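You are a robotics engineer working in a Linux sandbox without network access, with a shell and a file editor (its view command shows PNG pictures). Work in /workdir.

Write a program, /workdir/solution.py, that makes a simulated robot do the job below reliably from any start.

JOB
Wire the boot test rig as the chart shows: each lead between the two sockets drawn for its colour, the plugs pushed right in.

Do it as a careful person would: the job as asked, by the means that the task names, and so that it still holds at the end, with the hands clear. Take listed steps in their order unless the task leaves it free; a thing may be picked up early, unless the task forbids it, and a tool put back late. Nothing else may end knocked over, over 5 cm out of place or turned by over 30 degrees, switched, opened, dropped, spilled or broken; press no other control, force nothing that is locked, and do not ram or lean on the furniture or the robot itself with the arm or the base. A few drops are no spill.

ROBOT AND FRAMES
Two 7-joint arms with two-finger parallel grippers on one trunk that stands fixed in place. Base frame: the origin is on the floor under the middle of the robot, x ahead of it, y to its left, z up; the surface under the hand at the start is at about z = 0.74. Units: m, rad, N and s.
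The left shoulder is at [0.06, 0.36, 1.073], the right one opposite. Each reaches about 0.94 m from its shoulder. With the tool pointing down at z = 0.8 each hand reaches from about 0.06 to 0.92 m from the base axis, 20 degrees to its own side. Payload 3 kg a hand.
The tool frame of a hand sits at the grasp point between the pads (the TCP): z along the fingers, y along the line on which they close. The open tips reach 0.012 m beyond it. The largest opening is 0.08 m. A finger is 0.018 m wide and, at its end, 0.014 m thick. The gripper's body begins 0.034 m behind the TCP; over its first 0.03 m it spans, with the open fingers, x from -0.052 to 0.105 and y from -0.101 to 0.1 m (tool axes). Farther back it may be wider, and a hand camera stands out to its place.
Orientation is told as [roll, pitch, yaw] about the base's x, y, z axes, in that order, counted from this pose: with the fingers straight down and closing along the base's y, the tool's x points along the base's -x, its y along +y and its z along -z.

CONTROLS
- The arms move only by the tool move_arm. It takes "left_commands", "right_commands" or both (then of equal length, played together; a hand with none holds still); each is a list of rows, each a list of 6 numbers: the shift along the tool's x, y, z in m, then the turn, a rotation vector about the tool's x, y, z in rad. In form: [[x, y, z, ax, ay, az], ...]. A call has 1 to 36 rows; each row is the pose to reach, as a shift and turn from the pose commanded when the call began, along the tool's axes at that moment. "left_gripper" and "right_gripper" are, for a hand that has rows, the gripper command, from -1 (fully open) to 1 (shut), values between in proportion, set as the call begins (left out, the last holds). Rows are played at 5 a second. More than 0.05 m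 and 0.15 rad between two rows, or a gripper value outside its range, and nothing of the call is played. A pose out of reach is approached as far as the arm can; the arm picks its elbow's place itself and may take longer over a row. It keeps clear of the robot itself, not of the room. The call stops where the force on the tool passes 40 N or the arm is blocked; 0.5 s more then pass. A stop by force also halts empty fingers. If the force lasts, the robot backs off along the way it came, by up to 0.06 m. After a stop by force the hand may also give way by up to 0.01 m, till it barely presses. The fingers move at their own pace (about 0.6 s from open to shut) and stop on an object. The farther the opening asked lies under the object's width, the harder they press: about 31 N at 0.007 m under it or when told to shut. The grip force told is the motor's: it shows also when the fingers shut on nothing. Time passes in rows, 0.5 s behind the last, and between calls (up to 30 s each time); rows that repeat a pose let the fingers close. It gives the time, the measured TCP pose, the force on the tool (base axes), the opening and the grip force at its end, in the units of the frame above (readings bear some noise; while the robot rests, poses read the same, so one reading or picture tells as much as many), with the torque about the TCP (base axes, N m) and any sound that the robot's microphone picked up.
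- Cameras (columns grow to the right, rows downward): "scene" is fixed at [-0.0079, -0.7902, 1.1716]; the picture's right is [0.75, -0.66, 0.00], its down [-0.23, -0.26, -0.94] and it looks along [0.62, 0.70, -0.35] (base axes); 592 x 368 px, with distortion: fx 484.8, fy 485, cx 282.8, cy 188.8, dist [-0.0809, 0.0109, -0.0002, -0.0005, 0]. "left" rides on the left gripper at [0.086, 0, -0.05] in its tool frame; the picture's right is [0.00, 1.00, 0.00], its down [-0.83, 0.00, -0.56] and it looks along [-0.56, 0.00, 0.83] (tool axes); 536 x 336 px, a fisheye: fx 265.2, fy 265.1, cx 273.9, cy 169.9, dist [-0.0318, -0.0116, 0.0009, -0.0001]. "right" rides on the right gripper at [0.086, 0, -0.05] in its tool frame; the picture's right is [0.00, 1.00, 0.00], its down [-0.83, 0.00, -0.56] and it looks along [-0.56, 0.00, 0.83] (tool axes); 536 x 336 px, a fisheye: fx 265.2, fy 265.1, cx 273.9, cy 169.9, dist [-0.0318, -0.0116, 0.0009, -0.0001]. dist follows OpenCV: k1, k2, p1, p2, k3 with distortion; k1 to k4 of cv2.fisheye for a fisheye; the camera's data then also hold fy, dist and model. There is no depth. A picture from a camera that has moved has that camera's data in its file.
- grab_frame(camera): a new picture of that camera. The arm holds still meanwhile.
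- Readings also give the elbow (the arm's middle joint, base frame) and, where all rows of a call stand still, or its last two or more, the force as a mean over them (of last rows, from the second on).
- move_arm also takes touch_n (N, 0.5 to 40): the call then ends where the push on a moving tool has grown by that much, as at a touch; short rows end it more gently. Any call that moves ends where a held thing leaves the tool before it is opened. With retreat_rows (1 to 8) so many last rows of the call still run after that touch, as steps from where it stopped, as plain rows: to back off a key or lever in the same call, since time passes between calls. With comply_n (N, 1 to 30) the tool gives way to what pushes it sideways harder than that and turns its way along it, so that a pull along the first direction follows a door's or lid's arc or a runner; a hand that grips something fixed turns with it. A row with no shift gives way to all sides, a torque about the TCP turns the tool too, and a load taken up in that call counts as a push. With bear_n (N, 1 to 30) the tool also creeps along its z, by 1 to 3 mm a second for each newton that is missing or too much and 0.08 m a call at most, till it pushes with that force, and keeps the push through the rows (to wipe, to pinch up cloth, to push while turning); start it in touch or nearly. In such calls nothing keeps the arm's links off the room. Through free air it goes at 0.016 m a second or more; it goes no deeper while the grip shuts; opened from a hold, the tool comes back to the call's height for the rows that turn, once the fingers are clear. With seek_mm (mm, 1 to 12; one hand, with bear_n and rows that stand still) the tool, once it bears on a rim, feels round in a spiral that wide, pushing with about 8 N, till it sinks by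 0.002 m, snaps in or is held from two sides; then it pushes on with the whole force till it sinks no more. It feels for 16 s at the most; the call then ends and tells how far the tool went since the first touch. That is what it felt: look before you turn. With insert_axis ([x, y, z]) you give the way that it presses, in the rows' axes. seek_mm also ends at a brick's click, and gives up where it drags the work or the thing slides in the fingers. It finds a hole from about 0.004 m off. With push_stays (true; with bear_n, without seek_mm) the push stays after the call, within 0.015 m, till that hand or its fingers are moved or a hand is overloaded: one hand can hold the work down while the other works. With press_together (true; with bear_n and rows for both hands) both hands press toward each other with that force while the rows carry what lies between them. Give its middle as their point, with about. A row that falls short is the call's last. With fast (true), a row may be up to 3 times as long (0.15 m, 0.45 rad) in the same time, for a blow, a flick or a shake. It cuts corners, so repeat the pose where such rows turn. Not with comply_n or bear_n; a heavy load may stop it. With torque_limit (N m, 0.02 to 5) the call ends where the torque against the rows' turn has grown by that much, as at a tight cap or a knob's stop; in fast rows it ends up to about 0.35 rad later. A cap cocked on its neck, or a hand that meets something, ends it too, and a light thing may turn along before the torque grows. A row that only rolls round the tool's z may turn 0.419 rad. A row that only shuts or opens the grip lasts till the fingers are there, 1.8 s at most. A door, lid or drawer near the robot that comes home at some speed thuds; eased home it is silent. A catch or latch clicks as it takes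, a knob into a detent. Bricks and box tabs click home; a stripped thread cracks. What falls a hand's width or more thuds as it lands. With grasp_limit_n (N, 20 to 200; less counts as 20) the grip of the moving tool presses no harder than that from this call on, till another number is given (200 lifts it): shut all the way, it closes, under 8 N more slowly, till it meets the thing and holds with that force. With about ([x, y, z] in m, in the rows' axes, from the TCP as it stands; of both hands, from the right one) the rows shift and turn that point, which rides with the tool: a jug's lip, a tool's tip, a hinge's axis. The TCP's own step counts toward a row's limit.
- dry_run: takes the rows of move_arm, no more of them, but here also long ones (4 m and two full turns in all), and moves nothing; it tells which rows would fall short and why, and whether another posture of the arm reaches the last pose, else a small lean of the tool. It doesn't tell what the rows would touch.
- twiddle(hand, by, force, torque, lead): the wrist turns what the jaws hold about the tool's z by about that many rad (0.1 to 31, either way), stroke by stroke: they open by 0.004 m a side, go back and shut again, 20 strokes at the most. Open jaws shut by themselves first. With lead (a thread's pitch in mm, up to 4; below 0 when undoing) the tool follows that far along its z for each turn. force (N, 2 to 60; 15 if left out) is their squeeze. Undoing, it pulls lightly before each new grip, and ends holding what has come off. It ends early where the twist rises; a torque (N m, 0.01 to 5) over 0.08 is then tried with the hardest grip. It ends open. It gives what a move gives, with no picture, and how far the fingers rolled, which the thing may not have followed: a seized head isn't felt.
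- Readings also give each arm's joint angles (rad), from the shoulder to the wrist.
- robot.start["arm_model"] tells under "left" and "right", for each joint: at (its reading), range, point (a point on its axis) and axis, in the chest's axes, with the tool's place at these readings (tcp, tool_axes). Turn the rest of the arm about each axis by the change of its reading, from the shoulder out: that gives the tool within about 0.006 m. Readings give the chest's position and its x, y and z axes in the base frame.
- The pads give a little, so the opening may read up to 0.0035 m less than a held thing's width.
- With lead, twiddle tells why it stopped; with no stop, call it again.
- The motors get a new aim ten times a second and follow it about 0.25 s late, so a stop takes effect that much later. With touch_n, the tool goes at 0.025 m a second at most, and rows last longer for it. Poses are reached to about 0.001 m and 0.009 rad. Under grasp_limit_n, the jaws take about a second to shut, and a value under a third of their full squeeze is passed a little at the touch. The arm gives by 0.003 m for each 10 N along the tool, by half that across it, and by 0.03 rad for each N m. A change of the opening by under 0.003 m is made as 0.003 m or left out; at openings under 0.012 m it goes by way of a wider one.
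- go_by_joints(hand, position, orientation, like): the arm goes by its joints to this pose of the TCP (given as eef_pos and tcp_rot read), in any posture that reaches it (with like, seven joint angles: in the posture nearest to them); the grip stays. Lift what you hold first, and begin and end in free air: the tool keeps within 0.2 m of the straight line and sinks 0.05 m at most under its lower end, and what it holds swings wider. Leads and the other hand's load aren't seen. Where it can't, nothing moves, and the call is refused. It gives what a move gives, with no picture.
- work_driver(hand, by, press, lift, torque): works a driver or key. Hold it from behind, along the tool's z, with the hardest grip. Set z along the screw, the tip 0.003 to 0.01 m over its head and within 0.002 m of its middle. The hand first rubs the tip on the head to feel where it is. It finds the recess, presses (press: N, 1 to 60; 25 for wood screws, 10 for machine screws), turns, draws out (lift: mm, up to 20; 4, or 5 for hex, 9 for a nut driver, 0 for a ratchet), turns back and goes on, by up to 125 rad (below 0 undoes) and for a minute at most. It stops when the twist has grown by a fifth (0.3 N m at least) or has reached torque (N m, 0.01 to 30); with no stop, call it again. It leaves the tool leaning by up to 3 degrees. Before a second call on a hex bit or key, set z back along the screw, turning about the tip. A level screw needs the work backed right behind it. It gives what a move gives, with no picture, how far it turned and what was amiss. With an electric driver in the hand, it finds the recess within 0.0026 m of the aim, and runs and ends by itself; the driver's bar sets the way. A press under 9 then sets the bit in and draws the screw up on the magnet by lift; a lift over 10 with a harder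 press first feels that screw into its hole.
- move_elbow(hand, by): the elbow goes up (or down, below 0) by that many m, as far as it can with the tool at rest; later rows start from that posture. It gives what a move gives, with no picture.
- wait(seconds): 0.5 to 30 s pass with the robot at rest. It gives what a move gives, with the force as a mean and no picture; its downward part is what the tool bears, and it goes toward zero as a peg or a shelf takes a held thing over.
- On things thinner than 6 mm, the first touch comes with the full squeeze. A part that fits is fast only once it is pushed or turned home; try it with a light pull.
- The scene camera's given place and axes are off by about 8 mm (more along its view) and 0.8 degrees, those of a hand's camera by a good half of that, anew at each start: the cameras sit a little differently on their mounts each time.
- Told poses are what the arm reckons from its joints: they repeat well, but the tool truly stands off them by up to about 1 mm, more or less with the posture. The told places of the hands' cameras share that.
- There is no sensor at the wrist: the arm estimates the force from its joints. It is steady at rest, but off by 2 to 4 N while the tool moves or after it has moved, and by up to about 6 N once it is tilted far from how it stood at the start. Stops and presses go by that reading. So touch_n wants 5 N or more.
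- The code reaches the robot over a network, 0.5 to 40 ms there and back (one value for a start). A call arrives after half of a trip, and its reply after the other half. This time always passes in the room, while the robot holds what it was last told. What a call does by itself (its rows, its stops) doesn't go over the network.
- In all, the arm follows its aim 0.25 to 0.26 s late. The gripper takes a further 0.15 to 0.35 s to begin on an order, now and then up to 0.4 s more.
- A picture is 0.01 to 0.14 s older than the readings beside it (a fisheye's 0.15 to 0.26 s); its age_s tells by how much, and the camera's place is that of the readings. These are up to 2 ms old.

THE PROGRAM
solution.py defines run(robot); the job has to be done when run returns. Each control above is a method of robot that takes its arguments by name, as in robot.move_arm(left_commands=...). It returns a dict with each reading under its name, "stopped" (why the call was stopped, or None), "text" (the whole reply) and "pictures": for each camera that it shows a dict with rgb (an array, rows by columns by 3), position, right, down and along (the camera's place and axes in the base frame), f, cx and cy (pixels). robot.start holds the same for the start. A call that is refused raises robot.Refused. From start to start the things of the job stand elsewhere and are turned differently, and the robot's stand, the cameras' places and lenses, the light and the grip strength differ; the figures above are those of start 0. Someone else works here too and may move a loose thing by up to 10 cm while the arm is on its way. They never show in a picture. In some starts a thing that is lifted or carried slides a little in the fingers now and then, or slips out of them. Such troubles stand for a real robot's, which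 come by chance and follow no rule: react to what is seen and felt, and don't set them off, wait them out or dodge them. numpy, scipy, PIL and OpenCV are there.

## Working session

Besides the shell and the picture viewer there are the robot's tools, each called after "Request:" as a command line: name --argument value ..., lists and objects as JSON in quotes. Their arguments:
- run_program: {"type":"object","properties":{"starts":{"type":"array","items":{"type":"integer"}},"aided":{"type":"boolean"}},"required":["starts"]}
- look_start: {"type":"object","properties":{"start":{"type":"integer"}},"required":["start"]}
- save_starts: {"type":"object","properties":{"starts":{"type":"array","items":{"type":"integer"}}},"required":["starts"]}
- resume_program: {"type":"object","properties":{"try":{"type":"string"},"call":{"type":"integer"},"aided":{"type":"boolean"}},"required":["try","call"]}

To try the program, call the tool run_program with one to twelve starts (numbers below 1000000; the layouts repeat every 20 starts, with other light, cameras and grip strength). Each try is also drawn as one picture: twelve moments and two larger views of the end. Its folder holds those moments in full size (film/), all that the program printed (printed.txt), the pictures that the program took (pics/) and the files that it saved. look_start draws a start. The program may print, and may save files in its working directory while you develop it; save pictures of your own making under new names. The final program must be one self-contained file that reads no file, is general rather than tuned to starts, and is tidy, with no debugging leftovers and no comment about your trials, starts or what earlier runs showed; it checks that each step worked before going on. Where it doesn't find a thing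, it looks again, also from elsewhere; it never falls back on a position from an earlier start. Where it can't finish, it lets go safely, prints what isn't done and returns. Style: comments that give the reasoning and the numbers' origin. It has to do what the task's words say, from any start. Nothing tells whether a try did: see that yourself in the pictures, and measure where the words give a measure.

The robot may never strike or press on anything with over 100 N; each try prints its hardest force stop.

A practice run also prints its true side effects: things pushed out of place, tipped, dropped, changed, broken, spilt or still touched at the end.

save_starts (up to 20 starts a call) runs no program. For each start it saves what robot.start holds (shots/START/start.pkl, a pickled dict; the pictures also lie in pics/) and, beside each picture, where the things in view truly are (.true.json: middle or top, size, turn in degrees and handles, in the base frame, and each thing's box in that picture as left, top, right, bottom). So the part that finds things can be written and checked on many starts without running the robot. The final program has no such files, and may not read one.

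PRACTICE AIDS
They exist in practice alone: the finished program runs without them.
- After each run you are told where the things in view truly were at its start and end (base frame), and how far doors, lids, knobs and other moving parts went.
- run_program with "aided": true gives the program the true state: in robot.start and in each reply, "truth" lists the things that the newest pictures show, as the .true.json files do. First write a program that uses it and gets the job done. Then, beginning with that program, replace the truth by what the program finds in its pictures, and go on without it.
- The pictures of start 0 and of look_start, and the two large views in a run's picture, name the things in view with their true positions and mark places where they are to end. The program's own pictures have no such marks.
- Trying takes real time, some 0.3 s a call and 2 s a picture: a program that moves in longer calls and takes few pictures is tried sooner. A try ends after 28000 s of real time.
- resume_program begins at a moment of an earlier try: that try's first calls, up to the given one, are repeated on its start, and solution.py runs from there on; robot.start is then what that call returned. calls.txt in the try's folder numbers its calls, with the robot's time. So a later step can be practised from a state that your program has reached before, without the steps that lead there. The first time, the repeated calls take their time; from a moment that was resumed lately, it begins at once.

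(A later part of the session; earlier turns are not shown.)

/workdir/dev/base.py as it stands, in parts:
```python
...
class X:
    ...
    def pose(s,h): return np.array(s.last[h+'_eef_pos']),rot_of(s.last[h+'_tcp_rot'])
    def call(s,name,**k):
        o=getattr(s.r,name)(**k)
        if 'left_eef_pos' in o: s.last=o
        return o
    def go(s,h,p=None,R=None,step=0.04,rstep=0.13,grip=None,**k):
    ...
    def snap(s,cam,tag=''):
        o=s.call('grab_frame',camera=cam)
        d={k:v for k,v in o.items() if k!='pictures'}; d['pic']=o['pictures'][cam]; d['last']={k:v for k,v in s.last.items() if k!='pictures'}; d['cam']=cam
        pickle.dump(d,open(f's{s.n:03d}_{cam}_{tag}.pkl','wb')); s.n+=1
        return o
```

View /workdir/v/a.png

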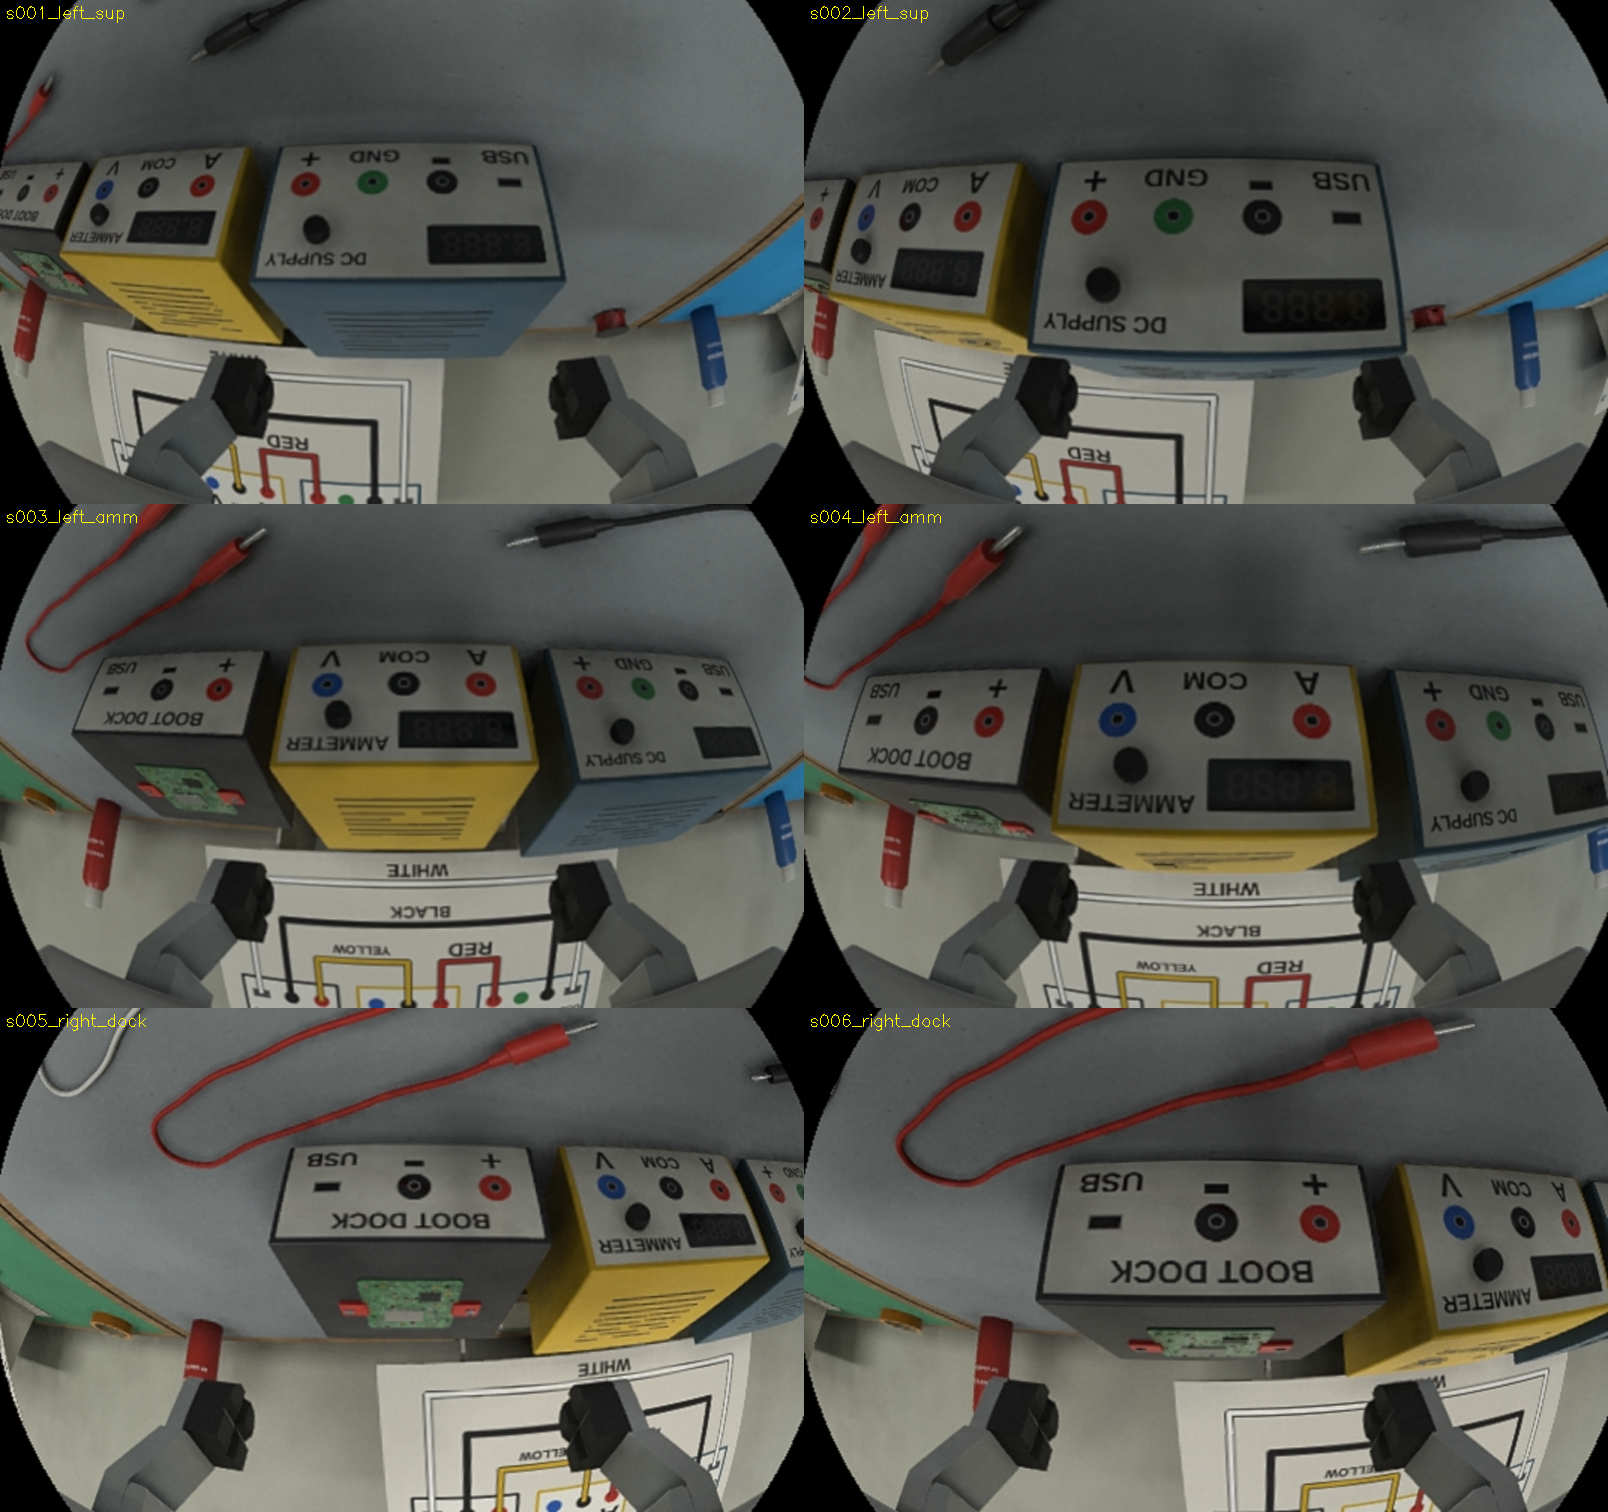

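View /workdir/v/b.png

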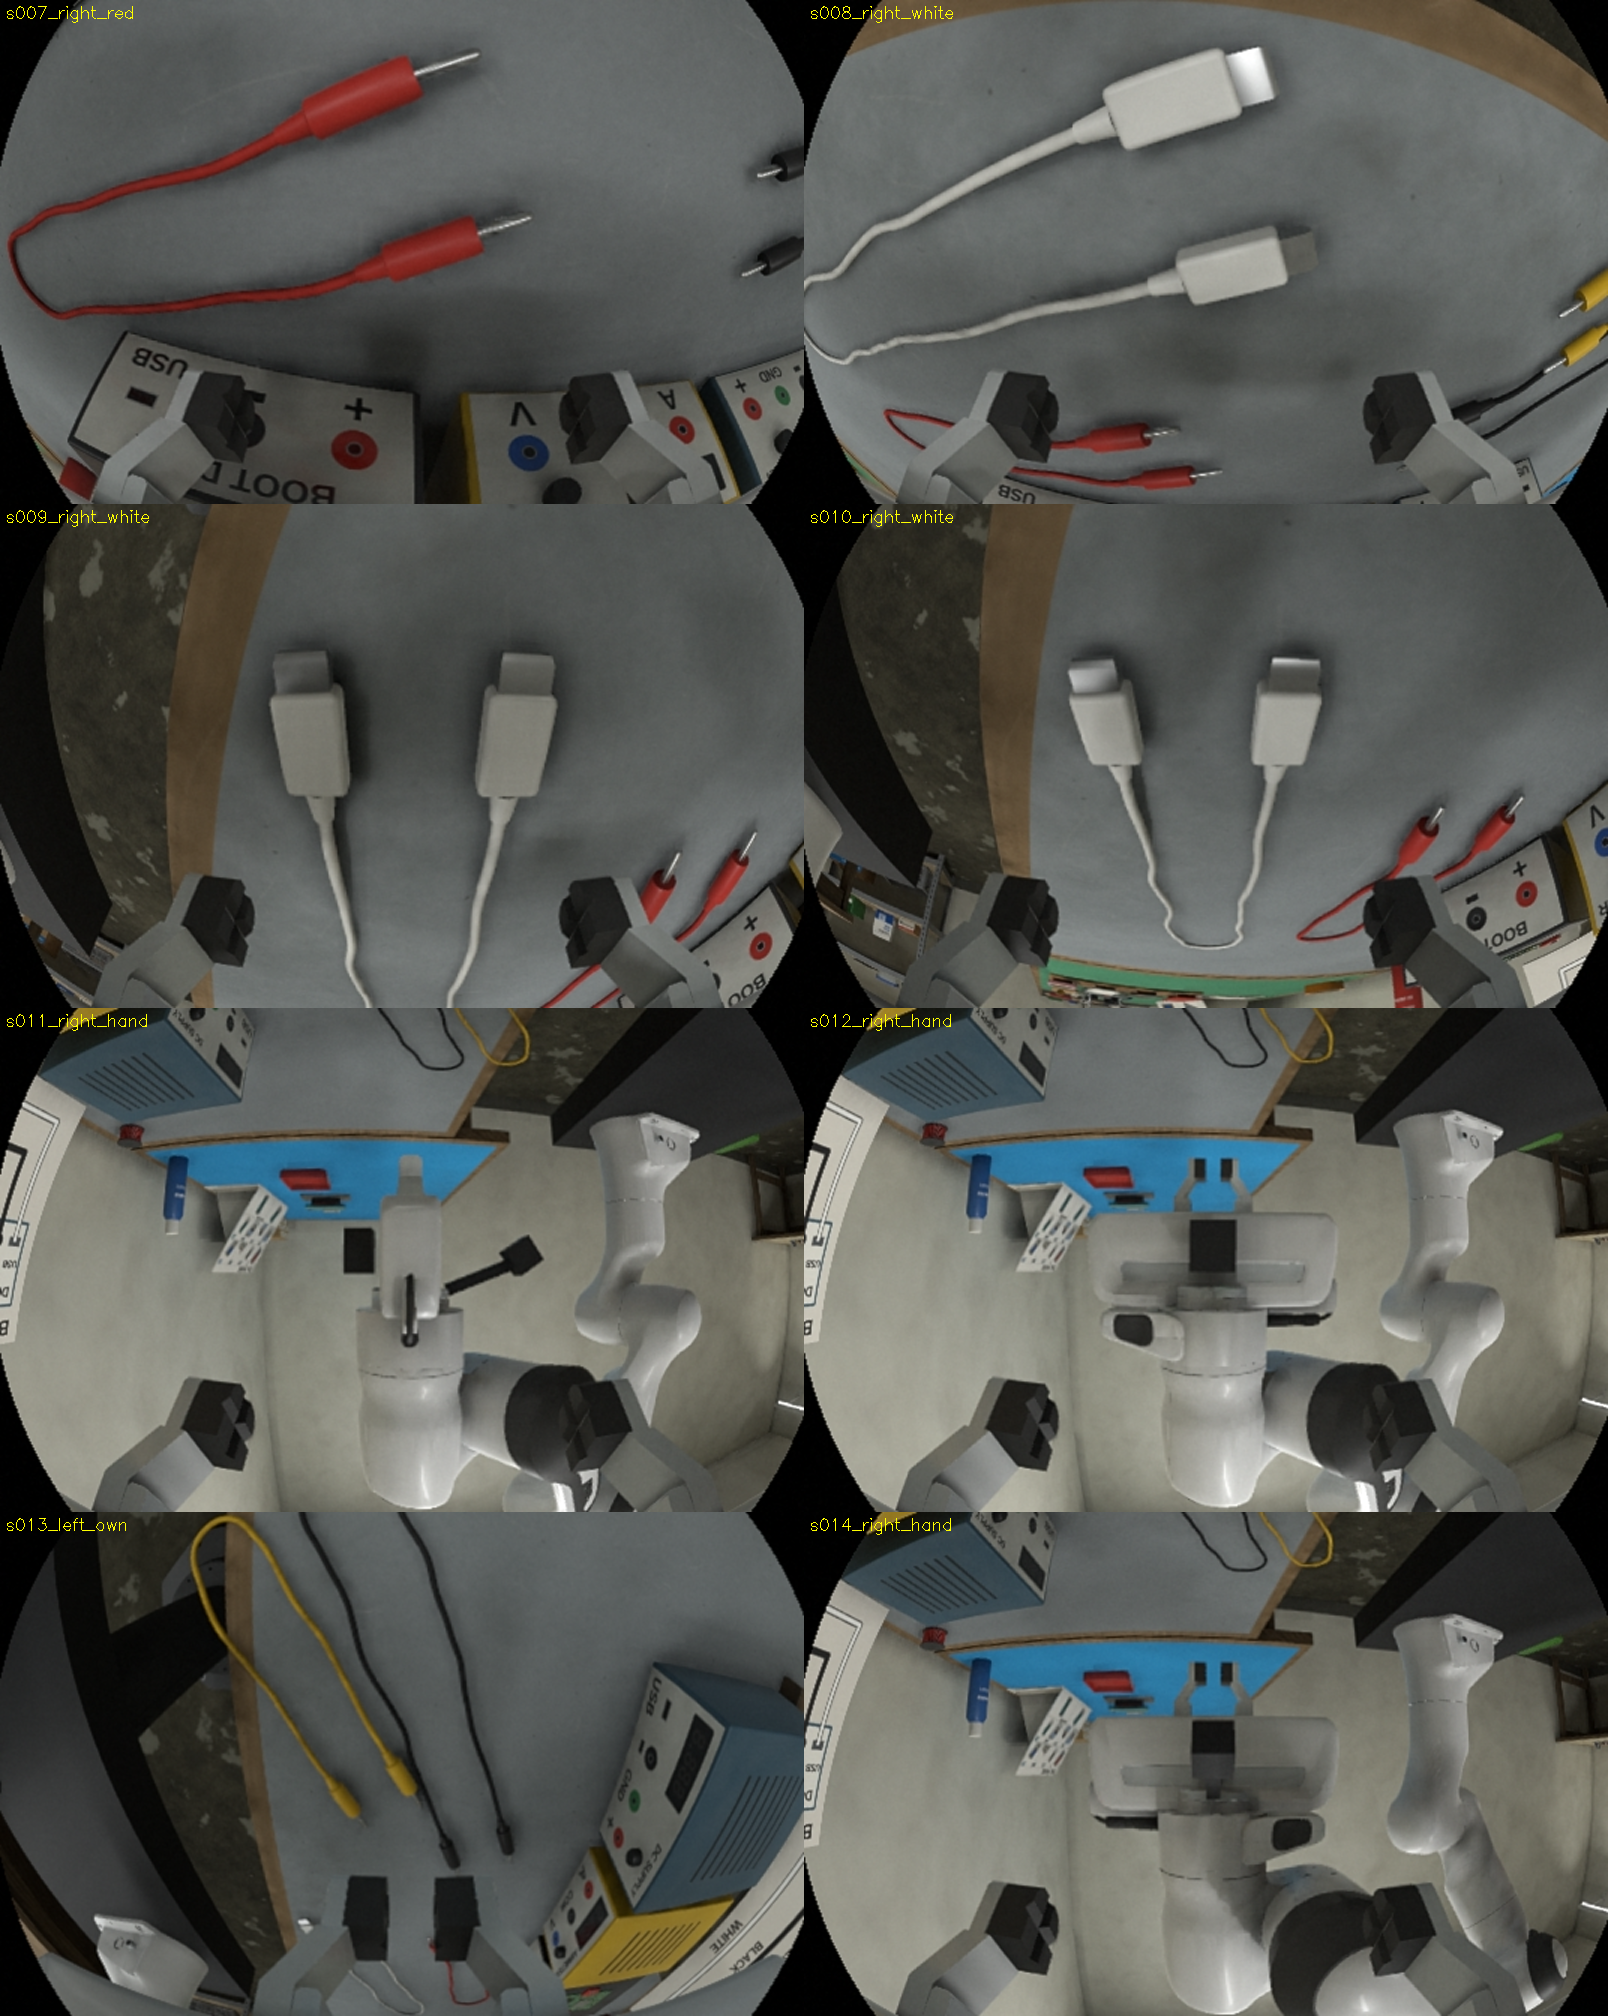

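```bash
cd /workdir; cat > dev/cam.py <<'E'
import numpy as np,cv2,pickle
def load(f): return pickle.load(open(f,'rb'))
def proj(p,P):
    P=np.asarray(P,float); M=np.array([p['right'],p['down'],p['along']]); c=(P-p['position'])@M.T
    r=np.hypot(c[...,0],c[...,1]); k=p['dist']
    if p['model']=='fisheye':
        t=np.arctan2(r,c[...,2]); t2=t*t; s=t*(1+t2*(k[0]+t2*(k[1]+t2*(k[2]+t2*k[3]))))/np.maximum(r,1e-12)
    else:
        r2=(r/c[...,2])**2; s=(1+k[0]*r2+k[1]*r2*r2)/c[...,2]
    return np.stack([p['cx']+p['f']*s*c[...,0],p['cy']+p['fy']*s*c[...,1]],-1)
def rect(p,o,u,v,ur,vr,res):
    U,V=np.meshgrid(np.arange(ur[0],ur[1],res),np.arange(vr[0],vr[1],res))
    uv=proj(p,np.array(o)+U[...,None]*np.array(u)+V[...,None]*np.array(v)).astype(np.float32)
    return cv2.remap(p['rgb'],uv[...,0],uv[...,1],cv2.INTER_CUBIC)
def grid(im,ur,vr,res,st=0.01):
    im=im.copy()
    for a in np.arange(np.ceil(ur[0]/st)*st,ur[1],st):
        x=int(round((a-ur[0])/res)); im[::3,min(x,im.shape[1]-1)]=(0,255,255); cv2.putText(im,f'{a*1000:.0f}',(x+1,10),0,0.35,(255,255,0),1)
    for a in np.arange(np.ceil(vr[0]/st)*st,vr[1],st):
        y=int(round((a-vr[0])/res)); im[min(y,im.shape[0]-1),::3]=(0,255,255); cv2.putText(im,f'{a*1000:.0f}',(1,y-1),0,0.35,(255,255,0),1)
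    return im
E
cat > dev/m1.py <<'E'
import sys; sys.path.insert(0,'dev')
from cam import *
R='runs/002_start0/'
ims=[]
for f,c,yaw in [('s002_left_sup',(0.696,0.015),-1),('s004_left_amm',(0.685,-0.156),-6),('s006_right_dock',(0.662,-0.316),-12)]:
    p=load(R+f+'.pkl')['pic']; a=np.radians(yaw); fw=np.array([np.cos(a),np.sin(a),0]); u=np.array([np.sin(a),-np.cos(a),0])
    ur,vr=(-0.09,0.09),(-0.105,0.005)
    ims.append(grid(rect(p,np.array([*c,0.74])-0.08*fw,u,[0,0,-1],ur,vr,0.00025),ur,vr,0.00025))
p=load(R+'s011_right_hand.pkl'); print(p['last']['left_eef_pos'])
im=grid(rect(p['pic'],p['last']['left_eef_pos'],[1,0,0],[0,0,-1],(-0.11,0.07),(-0.095,0.015),0.00025),(-0.11,0.07),(-0.095,0.015),0.00025); ims.append(im)
p=load(R+'s012_right_hand.pkl')
im=grid(rect(p['pic'],p['last']['left_eef_pos'],[1,0,0],[0,0,-1],(-0.11,0.07),(-0.095,0.015),0.00025),(-0.11,0.07),(-0.095,0.015),0.00025); ims.append(im)
p=load(R+'s007_right_red.pkl'); a=np.radians(112)
i1=grid(rect(p['pic'],[0.479,-0.244,0.746],[np.cos(a),np.sin(a),0],[np.sin(a),-np.cos(a),0],(-0.045,0.045),(-0.01375,0.01375),0.000125),(-0.045,0.045),(-0.01375,0.01375),0.000125,0.005)
p=load(R+'s008_right_white.pkl'); a=np.radians(107)
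i2=grid(rect(p['pic'],[0.340,-0.214,0.746],[np.cos(a),np.sin(a),0],[np.sin(a),-np.cos(a),0],(-0.045,0.045),(-0.01375,0.01375),0.000125),(-0.045,0.045),(-0.01375,0.01375),0.000125,0.005)
ims.append(np.vstack([i1,i2]))
ims=[cv2.resize(i,(720,440)) for i in ims]
cv2.imwrite('v/a.png',np.vstack([np.hstack(ims[i:i+2]) for i in (0,2,4)])[:,:,::-1])
E
python3 dev/m1.py
```

```text
[0.4492, 0.0801, 0.9202]
```

View /workdir/v/a.png

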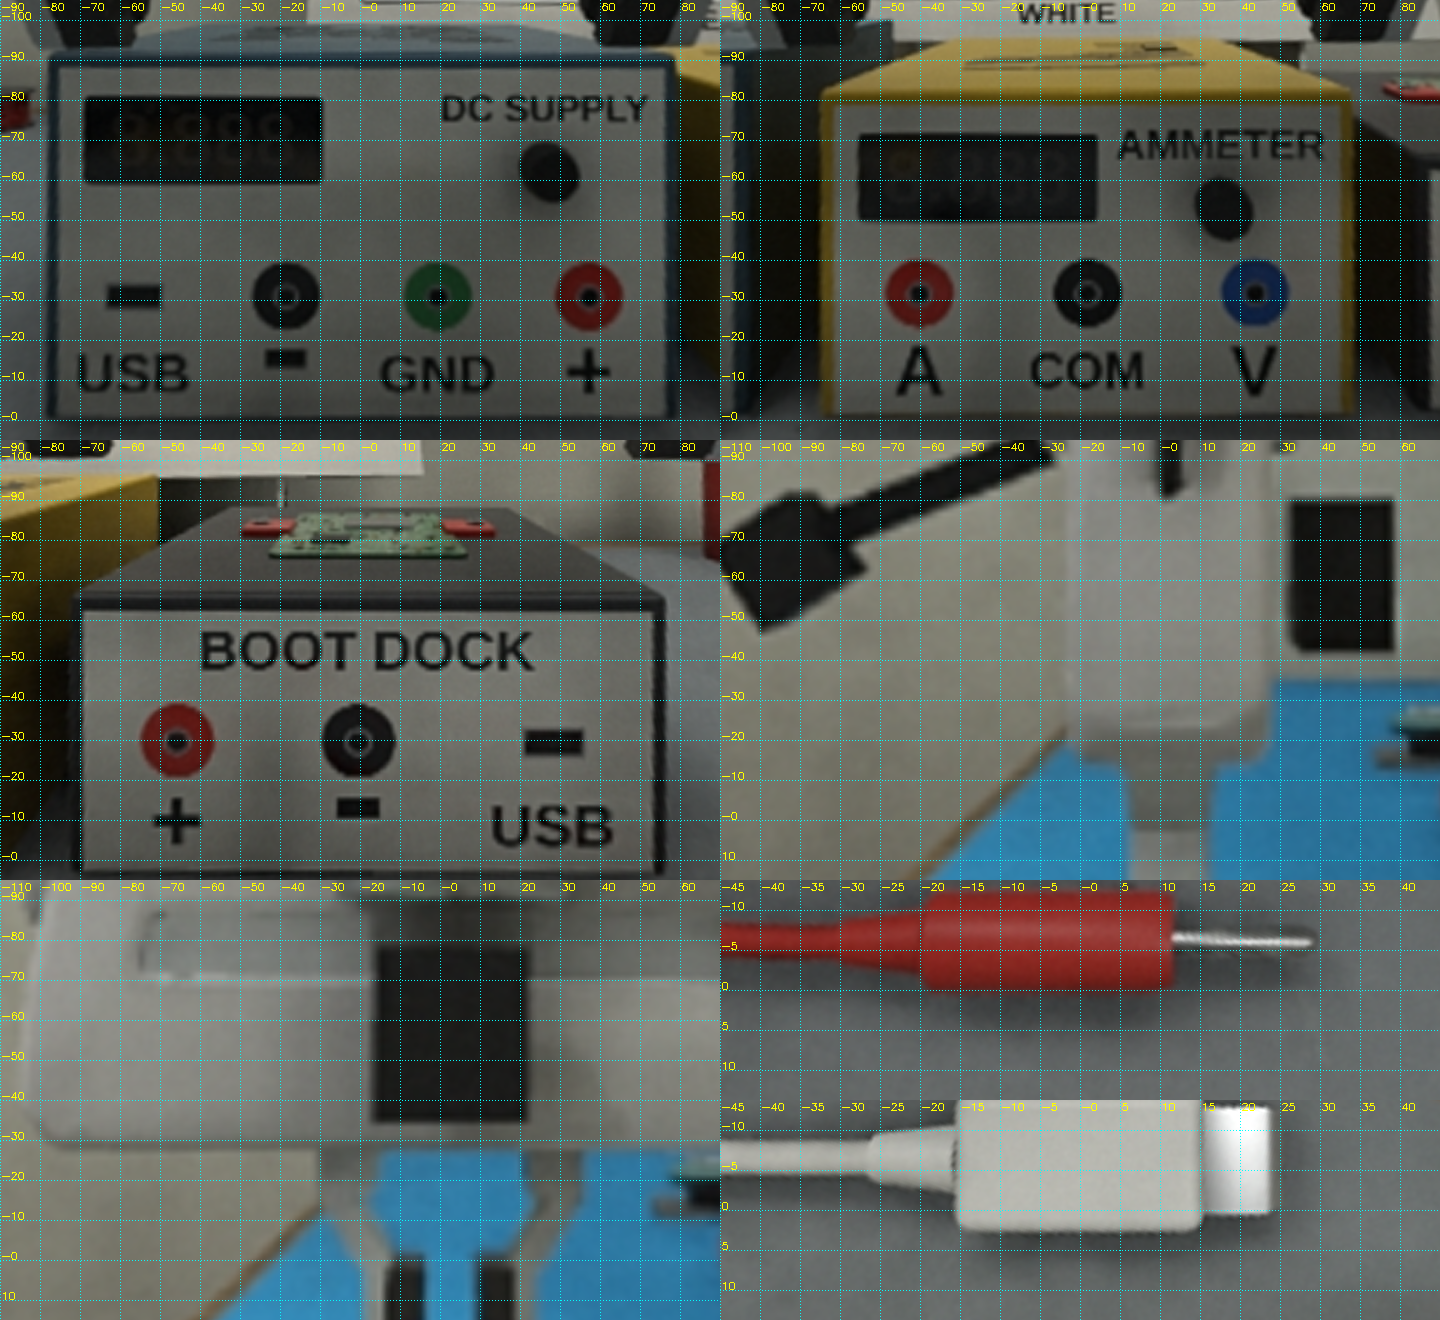

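```bash
cd /workdir; cat > dev/kin.py <<'E'
import numpy as np,pickle,json
from scipy.spatial.transform import Rotation as Rot
R0=np.diag([-1.,1,-1])
def Rz(a): return Rot.from_rotvec([0,0,a]).as_matrix()
def Ry(a): return Rot.from_rotvec([0,a,0]).as_matrix()
def rod(a,t):
    K=np.array([[0,-a[2],a[1]],[a[2],0,-a[0]],[-a[1],a[0],0]]); return np.eye(3)+np.sin(t)*K+(1-np.cos(t))*K@K
class Arm:
    def __init__(s,st,h):
        m=st['arm_model'][h]; s.c=np.array(st['chest position']); s.at=np.array(m['at']); s.rng=np.array(m['range']); s.pt=np.array(m['point']); s.ax=np.array(m['axis']); s.ax/=np.linalg.norm(s.ax,axis=1)[:,None]
        s.tcp=np.array(m['tcp']); s.R=np.array(m['tool_axes']).T
    def fk(s,q):
        R=np.eye(3); t=np.zeros(3); P=[];A=[]
        for i in range(7):
            P.append(R@s.pt[i]+t); A.append(R@s.ax[i])
            r=rod(s.ax[i],q[i]-s.at[i]); t=t+R@(s.pt[i]-r@s.pt[i]); R=R@r
        p=R@s.tcp+t; A=np.array(A);P=np.array(P)
        return p+s.c,R@s.R,np.vstack([np.cross(A,p-P).T,A.T]),P+s.c
    def ik(s,p,R,q,m=0.1):
        q=q.copy()
        for it in range(60):
            a,Ra,J,_=s.fk(q); e=np.r_[p-a,0.3*Rot.from_matrix(R@Ra.T).as_rotvec()]
            if np.linalg.norm(e)<3e-4: return q
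            J=J*np.array([1,1,1,.3,.3,.3])[:,None]
            d=J.T@np.linalg.solve(J@J.T+1e-3*np.eye(6),e); d*=min(1,0.4/np.abs(d).max())
            q=np.clip(q+d,s.rng[:,0]+m,s.rng[:,1]-m)
def things(i):
    T={}
    for c in ['scene','left','right']:
        for t in json.load(open(f'shots/{i}/pics/000_{c}.true.json'))['things']: T[(t['name'],tuple(t['centre']))]=t
    return list(T.values())
def grip(az,t,cfg):
    R=Rz(az)@Ry(-t)@R0
    return R if cfg=='A' else R@Rz(np.pi)
E
cat > dev/k1.py <<'E'
import sys; sys.path.insert(0,'dev')
from kin import *
SO={'bench supply':{'w':-57,'b':-19,'r':57},'ammeter':{'r':-42,'y':0},'boot dock':{'y':-45,'b':0,'w':45}}
rs=np.random.RandomState(0)
def ok(arm,p,R):
    for k in range(5):
        q0=np.array([0.3,0.3,0,2.0,0,0.8,-1.0])+rs.randn(7)*0.5*(k>0); q0[6]=[-1,-2.8,1,-2,0][k]
        if arm.ik(np.array(p),R,q0) is not None: return True
    return False
for t in (25,35):
  print('tilt',t)
  for i in range(20):
    st=pickle.load(open(f'shots/{i}/start.pkl','rb')); A={h:Arm(st,h) for h in('left','right')}; s=''; s2=''
    for th in things(i):
        if th['name'] in SO:
            a=np.radians(th['yaw']+90)
            for c,u in SO[th['name']].items():
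                p=np.array([*th['centre'][:2],0.781])+Rz(a)@[-0.1,-u/1000,0]
                s+=f" {th['name'][-3:]}-{c}:"+''.join(h[0] if ok(A[h],p,grip(a,np.radians(t),'B')) else '.' for h in A)
        elif 'plug' in th['name']:
            a=np.radians(th['yaw']+(90 if th['name'][0] in 'rw' else -90))
            s2+=f" {th['name'][0]}:"+''.join(h[0] if ok(A[h],[*th['centre'][:2],0.755],grip(a,np.radians(t),'B')) else '.' for h in A)
    print(i,' '.join(sorted(s.split())),'|',s2)
E
time python3 dev/k1.py
```

```text
tilt 25
0 ock-b:lr ock-w:.r ock-y:lr ply-b:lr ply-r:lr ply-w:lr ter-r:lr ter-y:lr |  b:lr b:lr r:.r r:.r y:lr y:lr w:lr w:lr
1 ock-b:lr ock-w:lr ock-y:lr ply-b:lr ply-r:lr ply-w:lr ter-r:lr ter-y:lr |  b:lr b:lr r:lr r:lr y:lr y:lr w:lr w:lr
2 ock-b:lr ock-w:.r ock-y:lr ply-b:lr ply-r:lr ply-w:lr ter-r:lr ter-y:lr |  b:lr b:lr r:lr r:lr y:lr y:lr w:lr w:lr
3 ock-b:lr ock-w:.r ock-y:lr ply-b:lr ply-r:lr ply-w:l. ter-r:lr ter-y:lr |  b:lr b:lr r:lr r:lr y:lr y:lr w:lr w:lr
4 ock-b:lr ock-w:lr ock-y:lr ply-b:lr ply-r:lr ply-w:lr ter-r:lr ter-y:lr |  b:lr b:lr r:lr r:lr y:lr y:lr w:lr w:lr
5 ock-b:lr ock-w:.r ock-y:lr ply-b:lr ply-r:lr ply-w:lr ter-r:lr ter-y:lr |  b:lr b:lr r:lr r:.r y:lr y:lr w:lr w:lr
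6 ock-b:lr ock-w:lr ock-y:lr ply-b:lr ply-r:lr ply-w:lr ter-r:lr ter-y:lr |  b:lr b:lr r:lr r:lr y:lr y:lr w:lr w:lr
7 ock-b:.r ock-w:.r ock-y:lr ply-b:lr ply-r:lr ply-w:lr ter-r:lr ter-y:lr |  b:lr b:lr r:.r r:.r y:lr y:lr w:lr w:lr
8 ock-b:lr ock-w:lr ock-y:lr ply-b:lr ply-r:lr ply-w:lr ter-r:lr ter-y:lr |  b:lr b:l. r:lr r:lr y:lr y:lr w:lr w:lr
9 ock-b:lr ock-w:.r ock-y:lr ply-b:lr ply-r:lr ply-w:lr ter-r:lr ter-y:lr |  b:lr b:lr r:lr r:lr y:lr y:lr w:lr w:lr
10 ock-b:lr ock-w:lr ock-y:lr ply-b:lr ply-r:lr ply-w:lr ter-r:lr ter-y:lr |  b:lr b:lr r:.r r:.r y:lr y:lr w:lr w:lr
11 ock-b:lr ock-w:lr ock-y:lr ply-b:lr ply-r:lr ply-w:lr ter-r:lr ter-y:lr |  b:lr b:lr r:lr r:lr y:lr y:lr w:lr w:lr
12 ock-b:lr ock-w:.r ock-y:lr ply-b:lr ply-r:lr ply-w:lr ter-r:lr ter-y:lr |  b:lr b:lr r:lr r:lr y:lr y:lr w:lr w:lr
13 ock-b:lr ock-w:.r ock-y:lr |  b:lr b:lr r:lr r:lr y:lr y:lr w:.r w:.r
14 ock-b:lr ock-w:.r ock-y:lr ply-b:lr ply-r:lr ply-w:lr ter-r:lr ter-y:lr |  b:lr b:lr r:lr r:lr y:lr y:lr w:lr w:lr
15 ock-b:lr ock-w:lr ock-y:lr ply-b:lr ply-r:lr ply-w:lr ter-r:lr ter-y:lr |  b:lr b:lr r:lr r:lr y:lr y:lr w:lr w:lr
16 ock-b:.r ock-w:.r ock-y:.r ply-b:lr ply-r:lr ply-w:lr ter-r:lr ter-y:lr |  b:lr b:lr r:lr r:lr y:lr y:lr w:.r w:.r
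17 ock-b:lr ock-w:lr ock-y:lr ply-b:lr ply-r:lr ply-w:lr ter-r:lr ter-y:lr |  b:lr b:lr r:lr r:lr y:lr y:lr w:lr w:lr
18 ock-b:lr ock-w:lr ock-y:lr ply-b:lr ply-r:lr ply-w:lr ter-r:lr ter-y:lr |  b:lr b:lr r:lr r:lr y:lr y:lr w:lr w:lr
19 ock-b:lr ock-w:.r ock-y:lr ply-b:lr ply-r:lr ply-w:lr ter-r:lr ter-y:lr |  b:lr b:lr r:lr r:.r y:lr y:lr w:lr w:lr
tilt 35
0 ock-b:lr ock-w:lr ock-y:lr ply-b:lr ply-r:lr ply-w:lr ter-r:lr ter-y:lr |  b:lr b:lr r:.r r:.r y:lr y:lr w:lr w:lr
1 ock-b:lr ock-w:lr ock-y:lr ply-b:lr ply-r:lr ply-w:lr ter-r:lr ter-y:lr |  b:lr b:lr r:lr r:.r y:lr y:lr w:lr w:lr
2 ock-b:lr ock-w:.r ock-y:lr ply-b:lr ply-r:lr ply-w:lr ter-r:lr ter-y:lr |  b:lr b:lr r:lr r:.r y:lr y:lr w:.r w:.r
3 ock-b:lr ock-w:lr ock-y:lr ply-b:lr ply-r:lr ply-w:lr ter-r:lr ter-y:lr |  b:lr b:lr r:lr r:lr y:l. y:l. w:lr w:lr
4 ock-b:lr ock-w:lr ock-y:lr ply-b:lr ply-r:lr ply-w:lr ter-r:lr ter-y:lr |  b:lr b:lr r:lr r:lr y:lr y:lr w:lr w:lr
5 ock-b:lr ock-w:lr ock-y:lr ply-b:lr ply-r:lr ply-w:lr ter-r:lr ter-y:lr |  b:lr b:lr r:lr r:.r y:lr y:lr w:lr w:.r
6 ock-b:lr ock-w:lr ock-y:lr ply-b:lr ply-r:lr ply-w:lr ter-r:lr ter-y:lr |  b:lr b:lr r:lr r:lr y:lr y:lr w:lr w:lr
7 ock-b:lr ock-w:.r ock-y:lr ply-b:lr ply-r:lr ply-w:lr ter-r:lr ter-y:lr |  b:lr b:lr r:.r r:.r y:lr y:lr w:lr w:lr
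8 ock-b:lr ock-w:lr ock-y:lr ply-b:.r ply-r:lr ply-w:lr ter-r:lr ter-y:lr |  b:lr b:l. r:lr r:lr y:lr y:lr w:lr w:lr
9 ock-b:lr ock-w:lr ock-y:lr ply-b:lr ply-r:lr ply-w:lr ter-r:lr ter-y:lr |  b:lr b:lr r:lr r:lr y:lr y:lr w:lr w:lr
10 ock-b:lr ock-w:lr ock-y:lr ply-b:lr ply-r:lr ply-w:lr ter-r:lr ter-y:lr |  b:lr b:lr r:.r r:.r y:lr y:lr w:lr w:lr
11 ock-b:lr ock-w:lr ock-y:lr ply-b:lr ply-r:lr ply-w:lr ter-r:lr ter-y:lr |  b:lr b:lr r:lr r:lr y:lr y:lr w:lr w:lr
12 ock-b:lr ock-w:.r ock-y:lr ply-b:lr ply-r:lr ply-w:lr ter-r:lr ter-y:lr |  b:lr b:l. r:lr r:lr y:lr y:lr w:l. w:lr
13 ock-b:lr ock-w:.r ock-y:lr |  b:lr b:lr r:.r r:.r y:lr y:lr w:.r w:.r
14 ock-b:lr ock-w:lr ock-y:lr ply-b:lr ply-r:lr ply-w:lr ter-r:lr ter-y:lr |  b:lr b:lr r:lr r:lr y:lr y:lr w:lr w:lr
15 ock-b:lr ock-w:lr ock-y:lr ply-b:lr ply-r:lr ply-w:lr ter-r:lr ter-y:lr |  b:lr b:lr r:lr r:lr y:lr y:lr w:lr w:lr
16 ock-b:.r ock-w:.r ock-y:lr ply-b:lr ply-r:lr ply-w:lr ter-r:lr ter-y:lr |  b:lr b:lr r:.r r:.r y:lr y:lr w:.r w:.r
17 ock-b:lr ock-w:lr ock-y:lr ply-b:lr ply-r:lr ply-w:lr ter-r:lr ter-y:lr |  b:lr b:lr r:lr r:lr y:lr y:lr w:lr w:lr
18 ock-b:lr ock-w:lr ock-y:lr ply-b:lr ply-r:lr ply-w:lr ter-r:lr ter-y:lr |  b:lr b:lr r:lr r:lr y:lr y:lr w:lr w:lr
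19 ock-b:lr ock-w:.r ock-y:lr ply-b:lr ply-r:lr ply-w:lr ter-r:lr ter-y:lr |  b:lr b:l. r:.r r:.r y:lr y:lr w:lr w:lr
real	0m16.282s
user	0m16.154s
sys	0m0.168s
```

```bash
cd /workdir; sed -e '/^import/d;/^from/d;/^def things/,/return list/d' dev/kin.py > dev/kin_in.py; cat > dev/e2.py <<'E'
SO={'bench supply':{'w':-57,'b':-19,'r':57},'ammeter':{'r':-42,'y':0},'boot dock':{'y':-45,'b':0,'w':45}}
def G(w): return 1-2*w/0.08
def run(robot):
    x=X(robot); A={h:Arm(robot.start,h) for h in('left','right')}
    tr=robot.start['truth']; box={t['name']:t for t in tr if t['name'] in SO}
    T=np.radians(30)
    def plugs(c):
        o=x.snap('scene'); L=[t for t in o['truth'] if t['name'][0]==c and 'plug' in t['name']]
        for t in o['truth']:
            if t['name'] in SO: box[t['name']]=t
        print(L); return L
    def jump(h,p,R,j7):
        q0=np.array([0.5,0.3,0,2.0,0,0.8,j7]); q=A[h].ik(np.array(p),R,q0)
        print('like',q)
        o=x.call('go_by_joints',hand=h,position=list(map(float,p)),orientation=list(map(float,Rot.from_matrix(R@R0.T).as_euler('xyz'))),like=list(map(float,q)))
        print(o['text'])
    def do(h,c,pl,az,inst):
        ax=np.array([np.cos(az),np.sin(az),0]); front=np.array(pl['centre'])+ax*(0.0145 if c=='w' else 0.0115)
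        g=front-0.0196*ax; g[2]=0.74+0.016; R=grip(az,T,'B')
        jump(h,g+[0,0,0.15],R,-1.2)
        x.go(h,g+[0,0,0.03],R,grip=G(0.03)); x.snap(h,'pre')
        x.go(h,g,R,step=0.01,touch_n=8); x.go(h,g,R)
        o=x.go(h,g,R,grip=1); o=x.call('wait',seconds=0.5); print(o['text']); x.snap(h,'held')
        x.go(h,g+[0,0,0.10],R,step=0.025)
        b=box[inst]; a=np.radians(b['yaw']+90); f=Rz(a)[:,0]
        s=np.array([*b['centre'][:2],0.772])+Rz(a)@[-0.08,-SO[inst][c]/1000,0]
        R2=grip(a,T,'B'); dz=0.016-(0.004 if c=='w' else 0.006); reach=0.0196+(0.008 if c=='w' else 0.016)
        e=s-f*reach+[0,0,dz]
        x.go(h,e-0.05*f+[0,0,0.06],R2,step=0.025); x.snap('scene','carry')
        x.go(h,e-0.04*f,R2,step=0.02); x.snap(h,'front')
        x.go(h,e-0.003*f,R2,step=0.02); x.go(h,e-0.003*f,R2); x.snap(h,'near')
        o=x.call('move_arm',**{h+'_commands':[[0]*6]*10},bear_n=28,seek_mm=5,insert_axis=list(map(float,R2.T@f)))
        print(o['text']); print('went',np.round(Rz(a).T@(x.pose(h)[0]-e)*1000,1)); x.snap(h,'in')
        o=x.call('move_arm',**{h+'_commands':[[0]*6]*3,h+'_gripper':G(0.024)}); print(o['text'][:300])
        p,R=x.pose(h); x.go(h,p+[0,0,0.03]-0.01*f,R2,step=0.015); x.go(h,p+[0,0,0.10]-0.07*f,R2); x.snap(h,'after')
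    x.go('left',[0.35,0.45,1.05])
    L=sorted(plugs('b'),key=lambda t:-t['centre'][0])
    do('right','b',L[0],np.radians(L[0]['yaw']-90),'bench supply')
    L=sorted(plugs('b'),key=lambda t:t['centre'][2])
    do('right','b',L[0],np.radians(L[0]['yaw']-90),'boot dock')
    x.go('right',[0.35,-0.45,1.05]); plugs('b')
    L=sorted(plugs('w'),key=lambda t:-t['centre'][0])
    do('left','w',L[0],np.radians(L[0]['yaw']+90),'bench supply')
    plugs('w')
E
cat dev/base.py dev/kin_in.py dev/e2.py > solution.py
```

```text
(no output)
```

Request:
run_program --starts '[1]' --aided true

```text
start 1: the program ran to its end; ended at 106 s after 73 calls; force stops 6, the hardest at 449 N; side effects: none; picture: runs/003_start1/film.png
truly, at the start (base frame, m): black lead middle [0.624, 0.205, 0.743]; black test plug middle [0.582, 0.038, 0.746], turned -6.0 degrees; black test plug middle [0.63, 0.033, 0.746], turned -6.0 degrees; red lead middle [0.567, -0.271, 0.743]; red test plug middle [0.533, -0.145, 0.746], turned 4.0 degrees; red test plug middle [0.581, -0.142, 0.746], turned 4.0 degrees; yellow lead middle [0.523, 0.207, 0.743]; yellow test plug middle [0.471, 0.088, 0.746], turned -13.0 degrees; yellow test plug middle [0.518, 0.078, 0.746], turned -13.0 degrees; white lead middle [0.487, -0.246, 0.742]; white data plug middle [0.441, -0.096, 0.744], turned 27.0 degrees; white data plug middle [0.484, -0.074, 0.744], turned 27.0 degrees; boot dock middle [0.754, -0.209, 0.774], turned -98.0 degrees; bench supply middle [0.754, 0.133, 0.787], turned -91.0 degrees; ammeter middle [0.776, -0.04, 0.782], turned -89.0 degrees
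truly, at the end (base frame, m): black lead middle [0.625, 0.205, 0.743]; black test plug middle [0.584, 0.039, 0.746], turned -5.0 degrees; black test plug middle [0.63, 0.033, 0.746], turned -6.0 degrees; red lead middle [0.567, -0.265, 0.743]; red test plug middle [0.533, -0.141, 0.746], turned 4.0 degrees; red test plug middle [0.579, -0.135, 0.746], turned 5.0 degrees; yellow lead middle [0.523, 0.207, 0.743]; yellow test plug middle [0.471, 0.088, 0.746], turned -13.0 degrees; yellow test plug middle [0.518, 0.078, 0.746], turned -13.0 degrees; white lead middle [0.583, -0.012, 0.753]; white data plug middle [0.42, -0.098, 0.744], turned 59.0 degrees; white data plug middle [0.678, 0.196, 0.774], turned -94.0 degrees; bench supply middle [0.768, 0.132, 0.787], turned -95.0 degrees; ammeter middle [0.776, -0.04, 0.782], turned -89.0 degrees; wiring chart middle [0.96, -0.066, 0.917], turned -88.0 degrees; boot dock middle [0.755, -0.209, 0.774], turned -98.0 degrees
 -1.644, -0.037, -1.278] stop None pics []
go left t=95.7 err [-0.1 -0.6  0. ] 0.1 F [2.6, -0.7, -0.9] w 0.0152 q [0.325, 0.604, -0.143, 2.04, -2.042, 0.023, -0.897] stop None pics []
go left t=96.6 err [-0.   0.8 -0.1] 0.4 F [0.7, 0.0, -1.5] w 0.0152 q [0.4, 0.679, -0.26, 1.948, -1.826, -0.051, -1.084] stop None pics []
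go left t=97.3 err [-0.2 -0.6  0.4] 0.2 F [1.3, 0.0, -1.1] w 0.0152 q [0.412, 0.679, -0.276, 1.951, -1.789, -0.065, -1.114] stop None pics []
time: 102.7
left_eef_pos: [0.6751, 0.1961, 0.7848]
left_tcp_rot: [-0.024, 0.447, 3.074]
left_wrist_force: [-0.8, -0.4, -1.6]
left_mean force: [-9.78, 0.82, 0.56]
left_torque: [-0.05, -0.18, -0.07]
left_gripper_width: 0.0152
left_gripper_force: 27.1
left_joint angles: [0.152, 0.682, 0.002, 1.988, -1.169, 0.068, -1.895]
left_elbow: [0.3198, 0.32, 1.2659]
right_eef_pos: [0.4003, -0.3957, 1.017]
right_tcp_rot: [0.0, 0.532, 2.999]
right_wrist_force: [-0.5, 0.0, 0.0]
right_mean force: [-0.48, -0.09, 1.32]
right_torque: [-0.14, -0.14, -0.02]
right_gripper_width: 0.0241
right_gripper_force: 0.0
right_joint angles: [0.513, -1.068, -0.846, 3.033, -1.229, 0.726, -2.314]
right_elbow: [-0.1281, -0.5371, 1.2729]
left joints allow a turn about the tool's z of: [1.745, -5.934]
the left tool went since the first touch: [0.0246, 0.0038, 0.0008]
chest position: [0.0001, 0.0002, 1.0729]
chest axes: [[1.0, -0.0001, 0.0], [0.0001, 1.0, -0.0001], [0.0, 0.0001, 1.0]]
heard: snap
stops so far: 6, the hardest at 449 N
stopped in row 10 (left hand): it sank and bears again, or is held from two sides; the commanded pose is now the measured one
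went [26.6  3.7  0.8]
time: 104.1
left_eef_pos: [0.6751, 0.1961, 0.7849]
left_tcp_rot: [-0.026, 0.447, 3.074]
left_wrist_force: [1.3, -0.3, -2.0]
left_mean force: [1.08, -0.2, -2.03]
left_torque: [-0.01, -0.13, -0.05]
left_gripper_width: 0.0241
left_gripper_force: 0.1
left_joint angles: [0.152, 0.682, 0.002, 1.988, -1.17
go left t=105.2 err [ 0.5  0.4 -0.2] 0.2 F [2.0, 0.1, -1.5] w 0.0241 q [0.307, 0.609, -0.176, 2.03, -1.356, -0.017, -1.611] stop None pics []
go left t=106.3 err [-0.4 -1.  -0.2] 0.2 F [1.3, 0.2, -1.6] w 0.0241 q [0.295, 0.314, -0.133, 2.3, -1.309, 0.038, -1.681] stop None pics []
[{'name': 'white data plug', 'centre': [0.42, -0.098, 0.744], 'size': [0.016, 0.008, 0.047], 'yaw': 59.0, 'tilt': 90, 'foot_top_z': [0.74, 0.749]}, {'name': 'white data plug', 'centre': [0.678, 0.196, 0.774], 'size': [0.016, 0.008, 0.047], 'yaw': -94.0, 'tilt': 89, 'foot_top_z': [0.77, 0.779]}]
```

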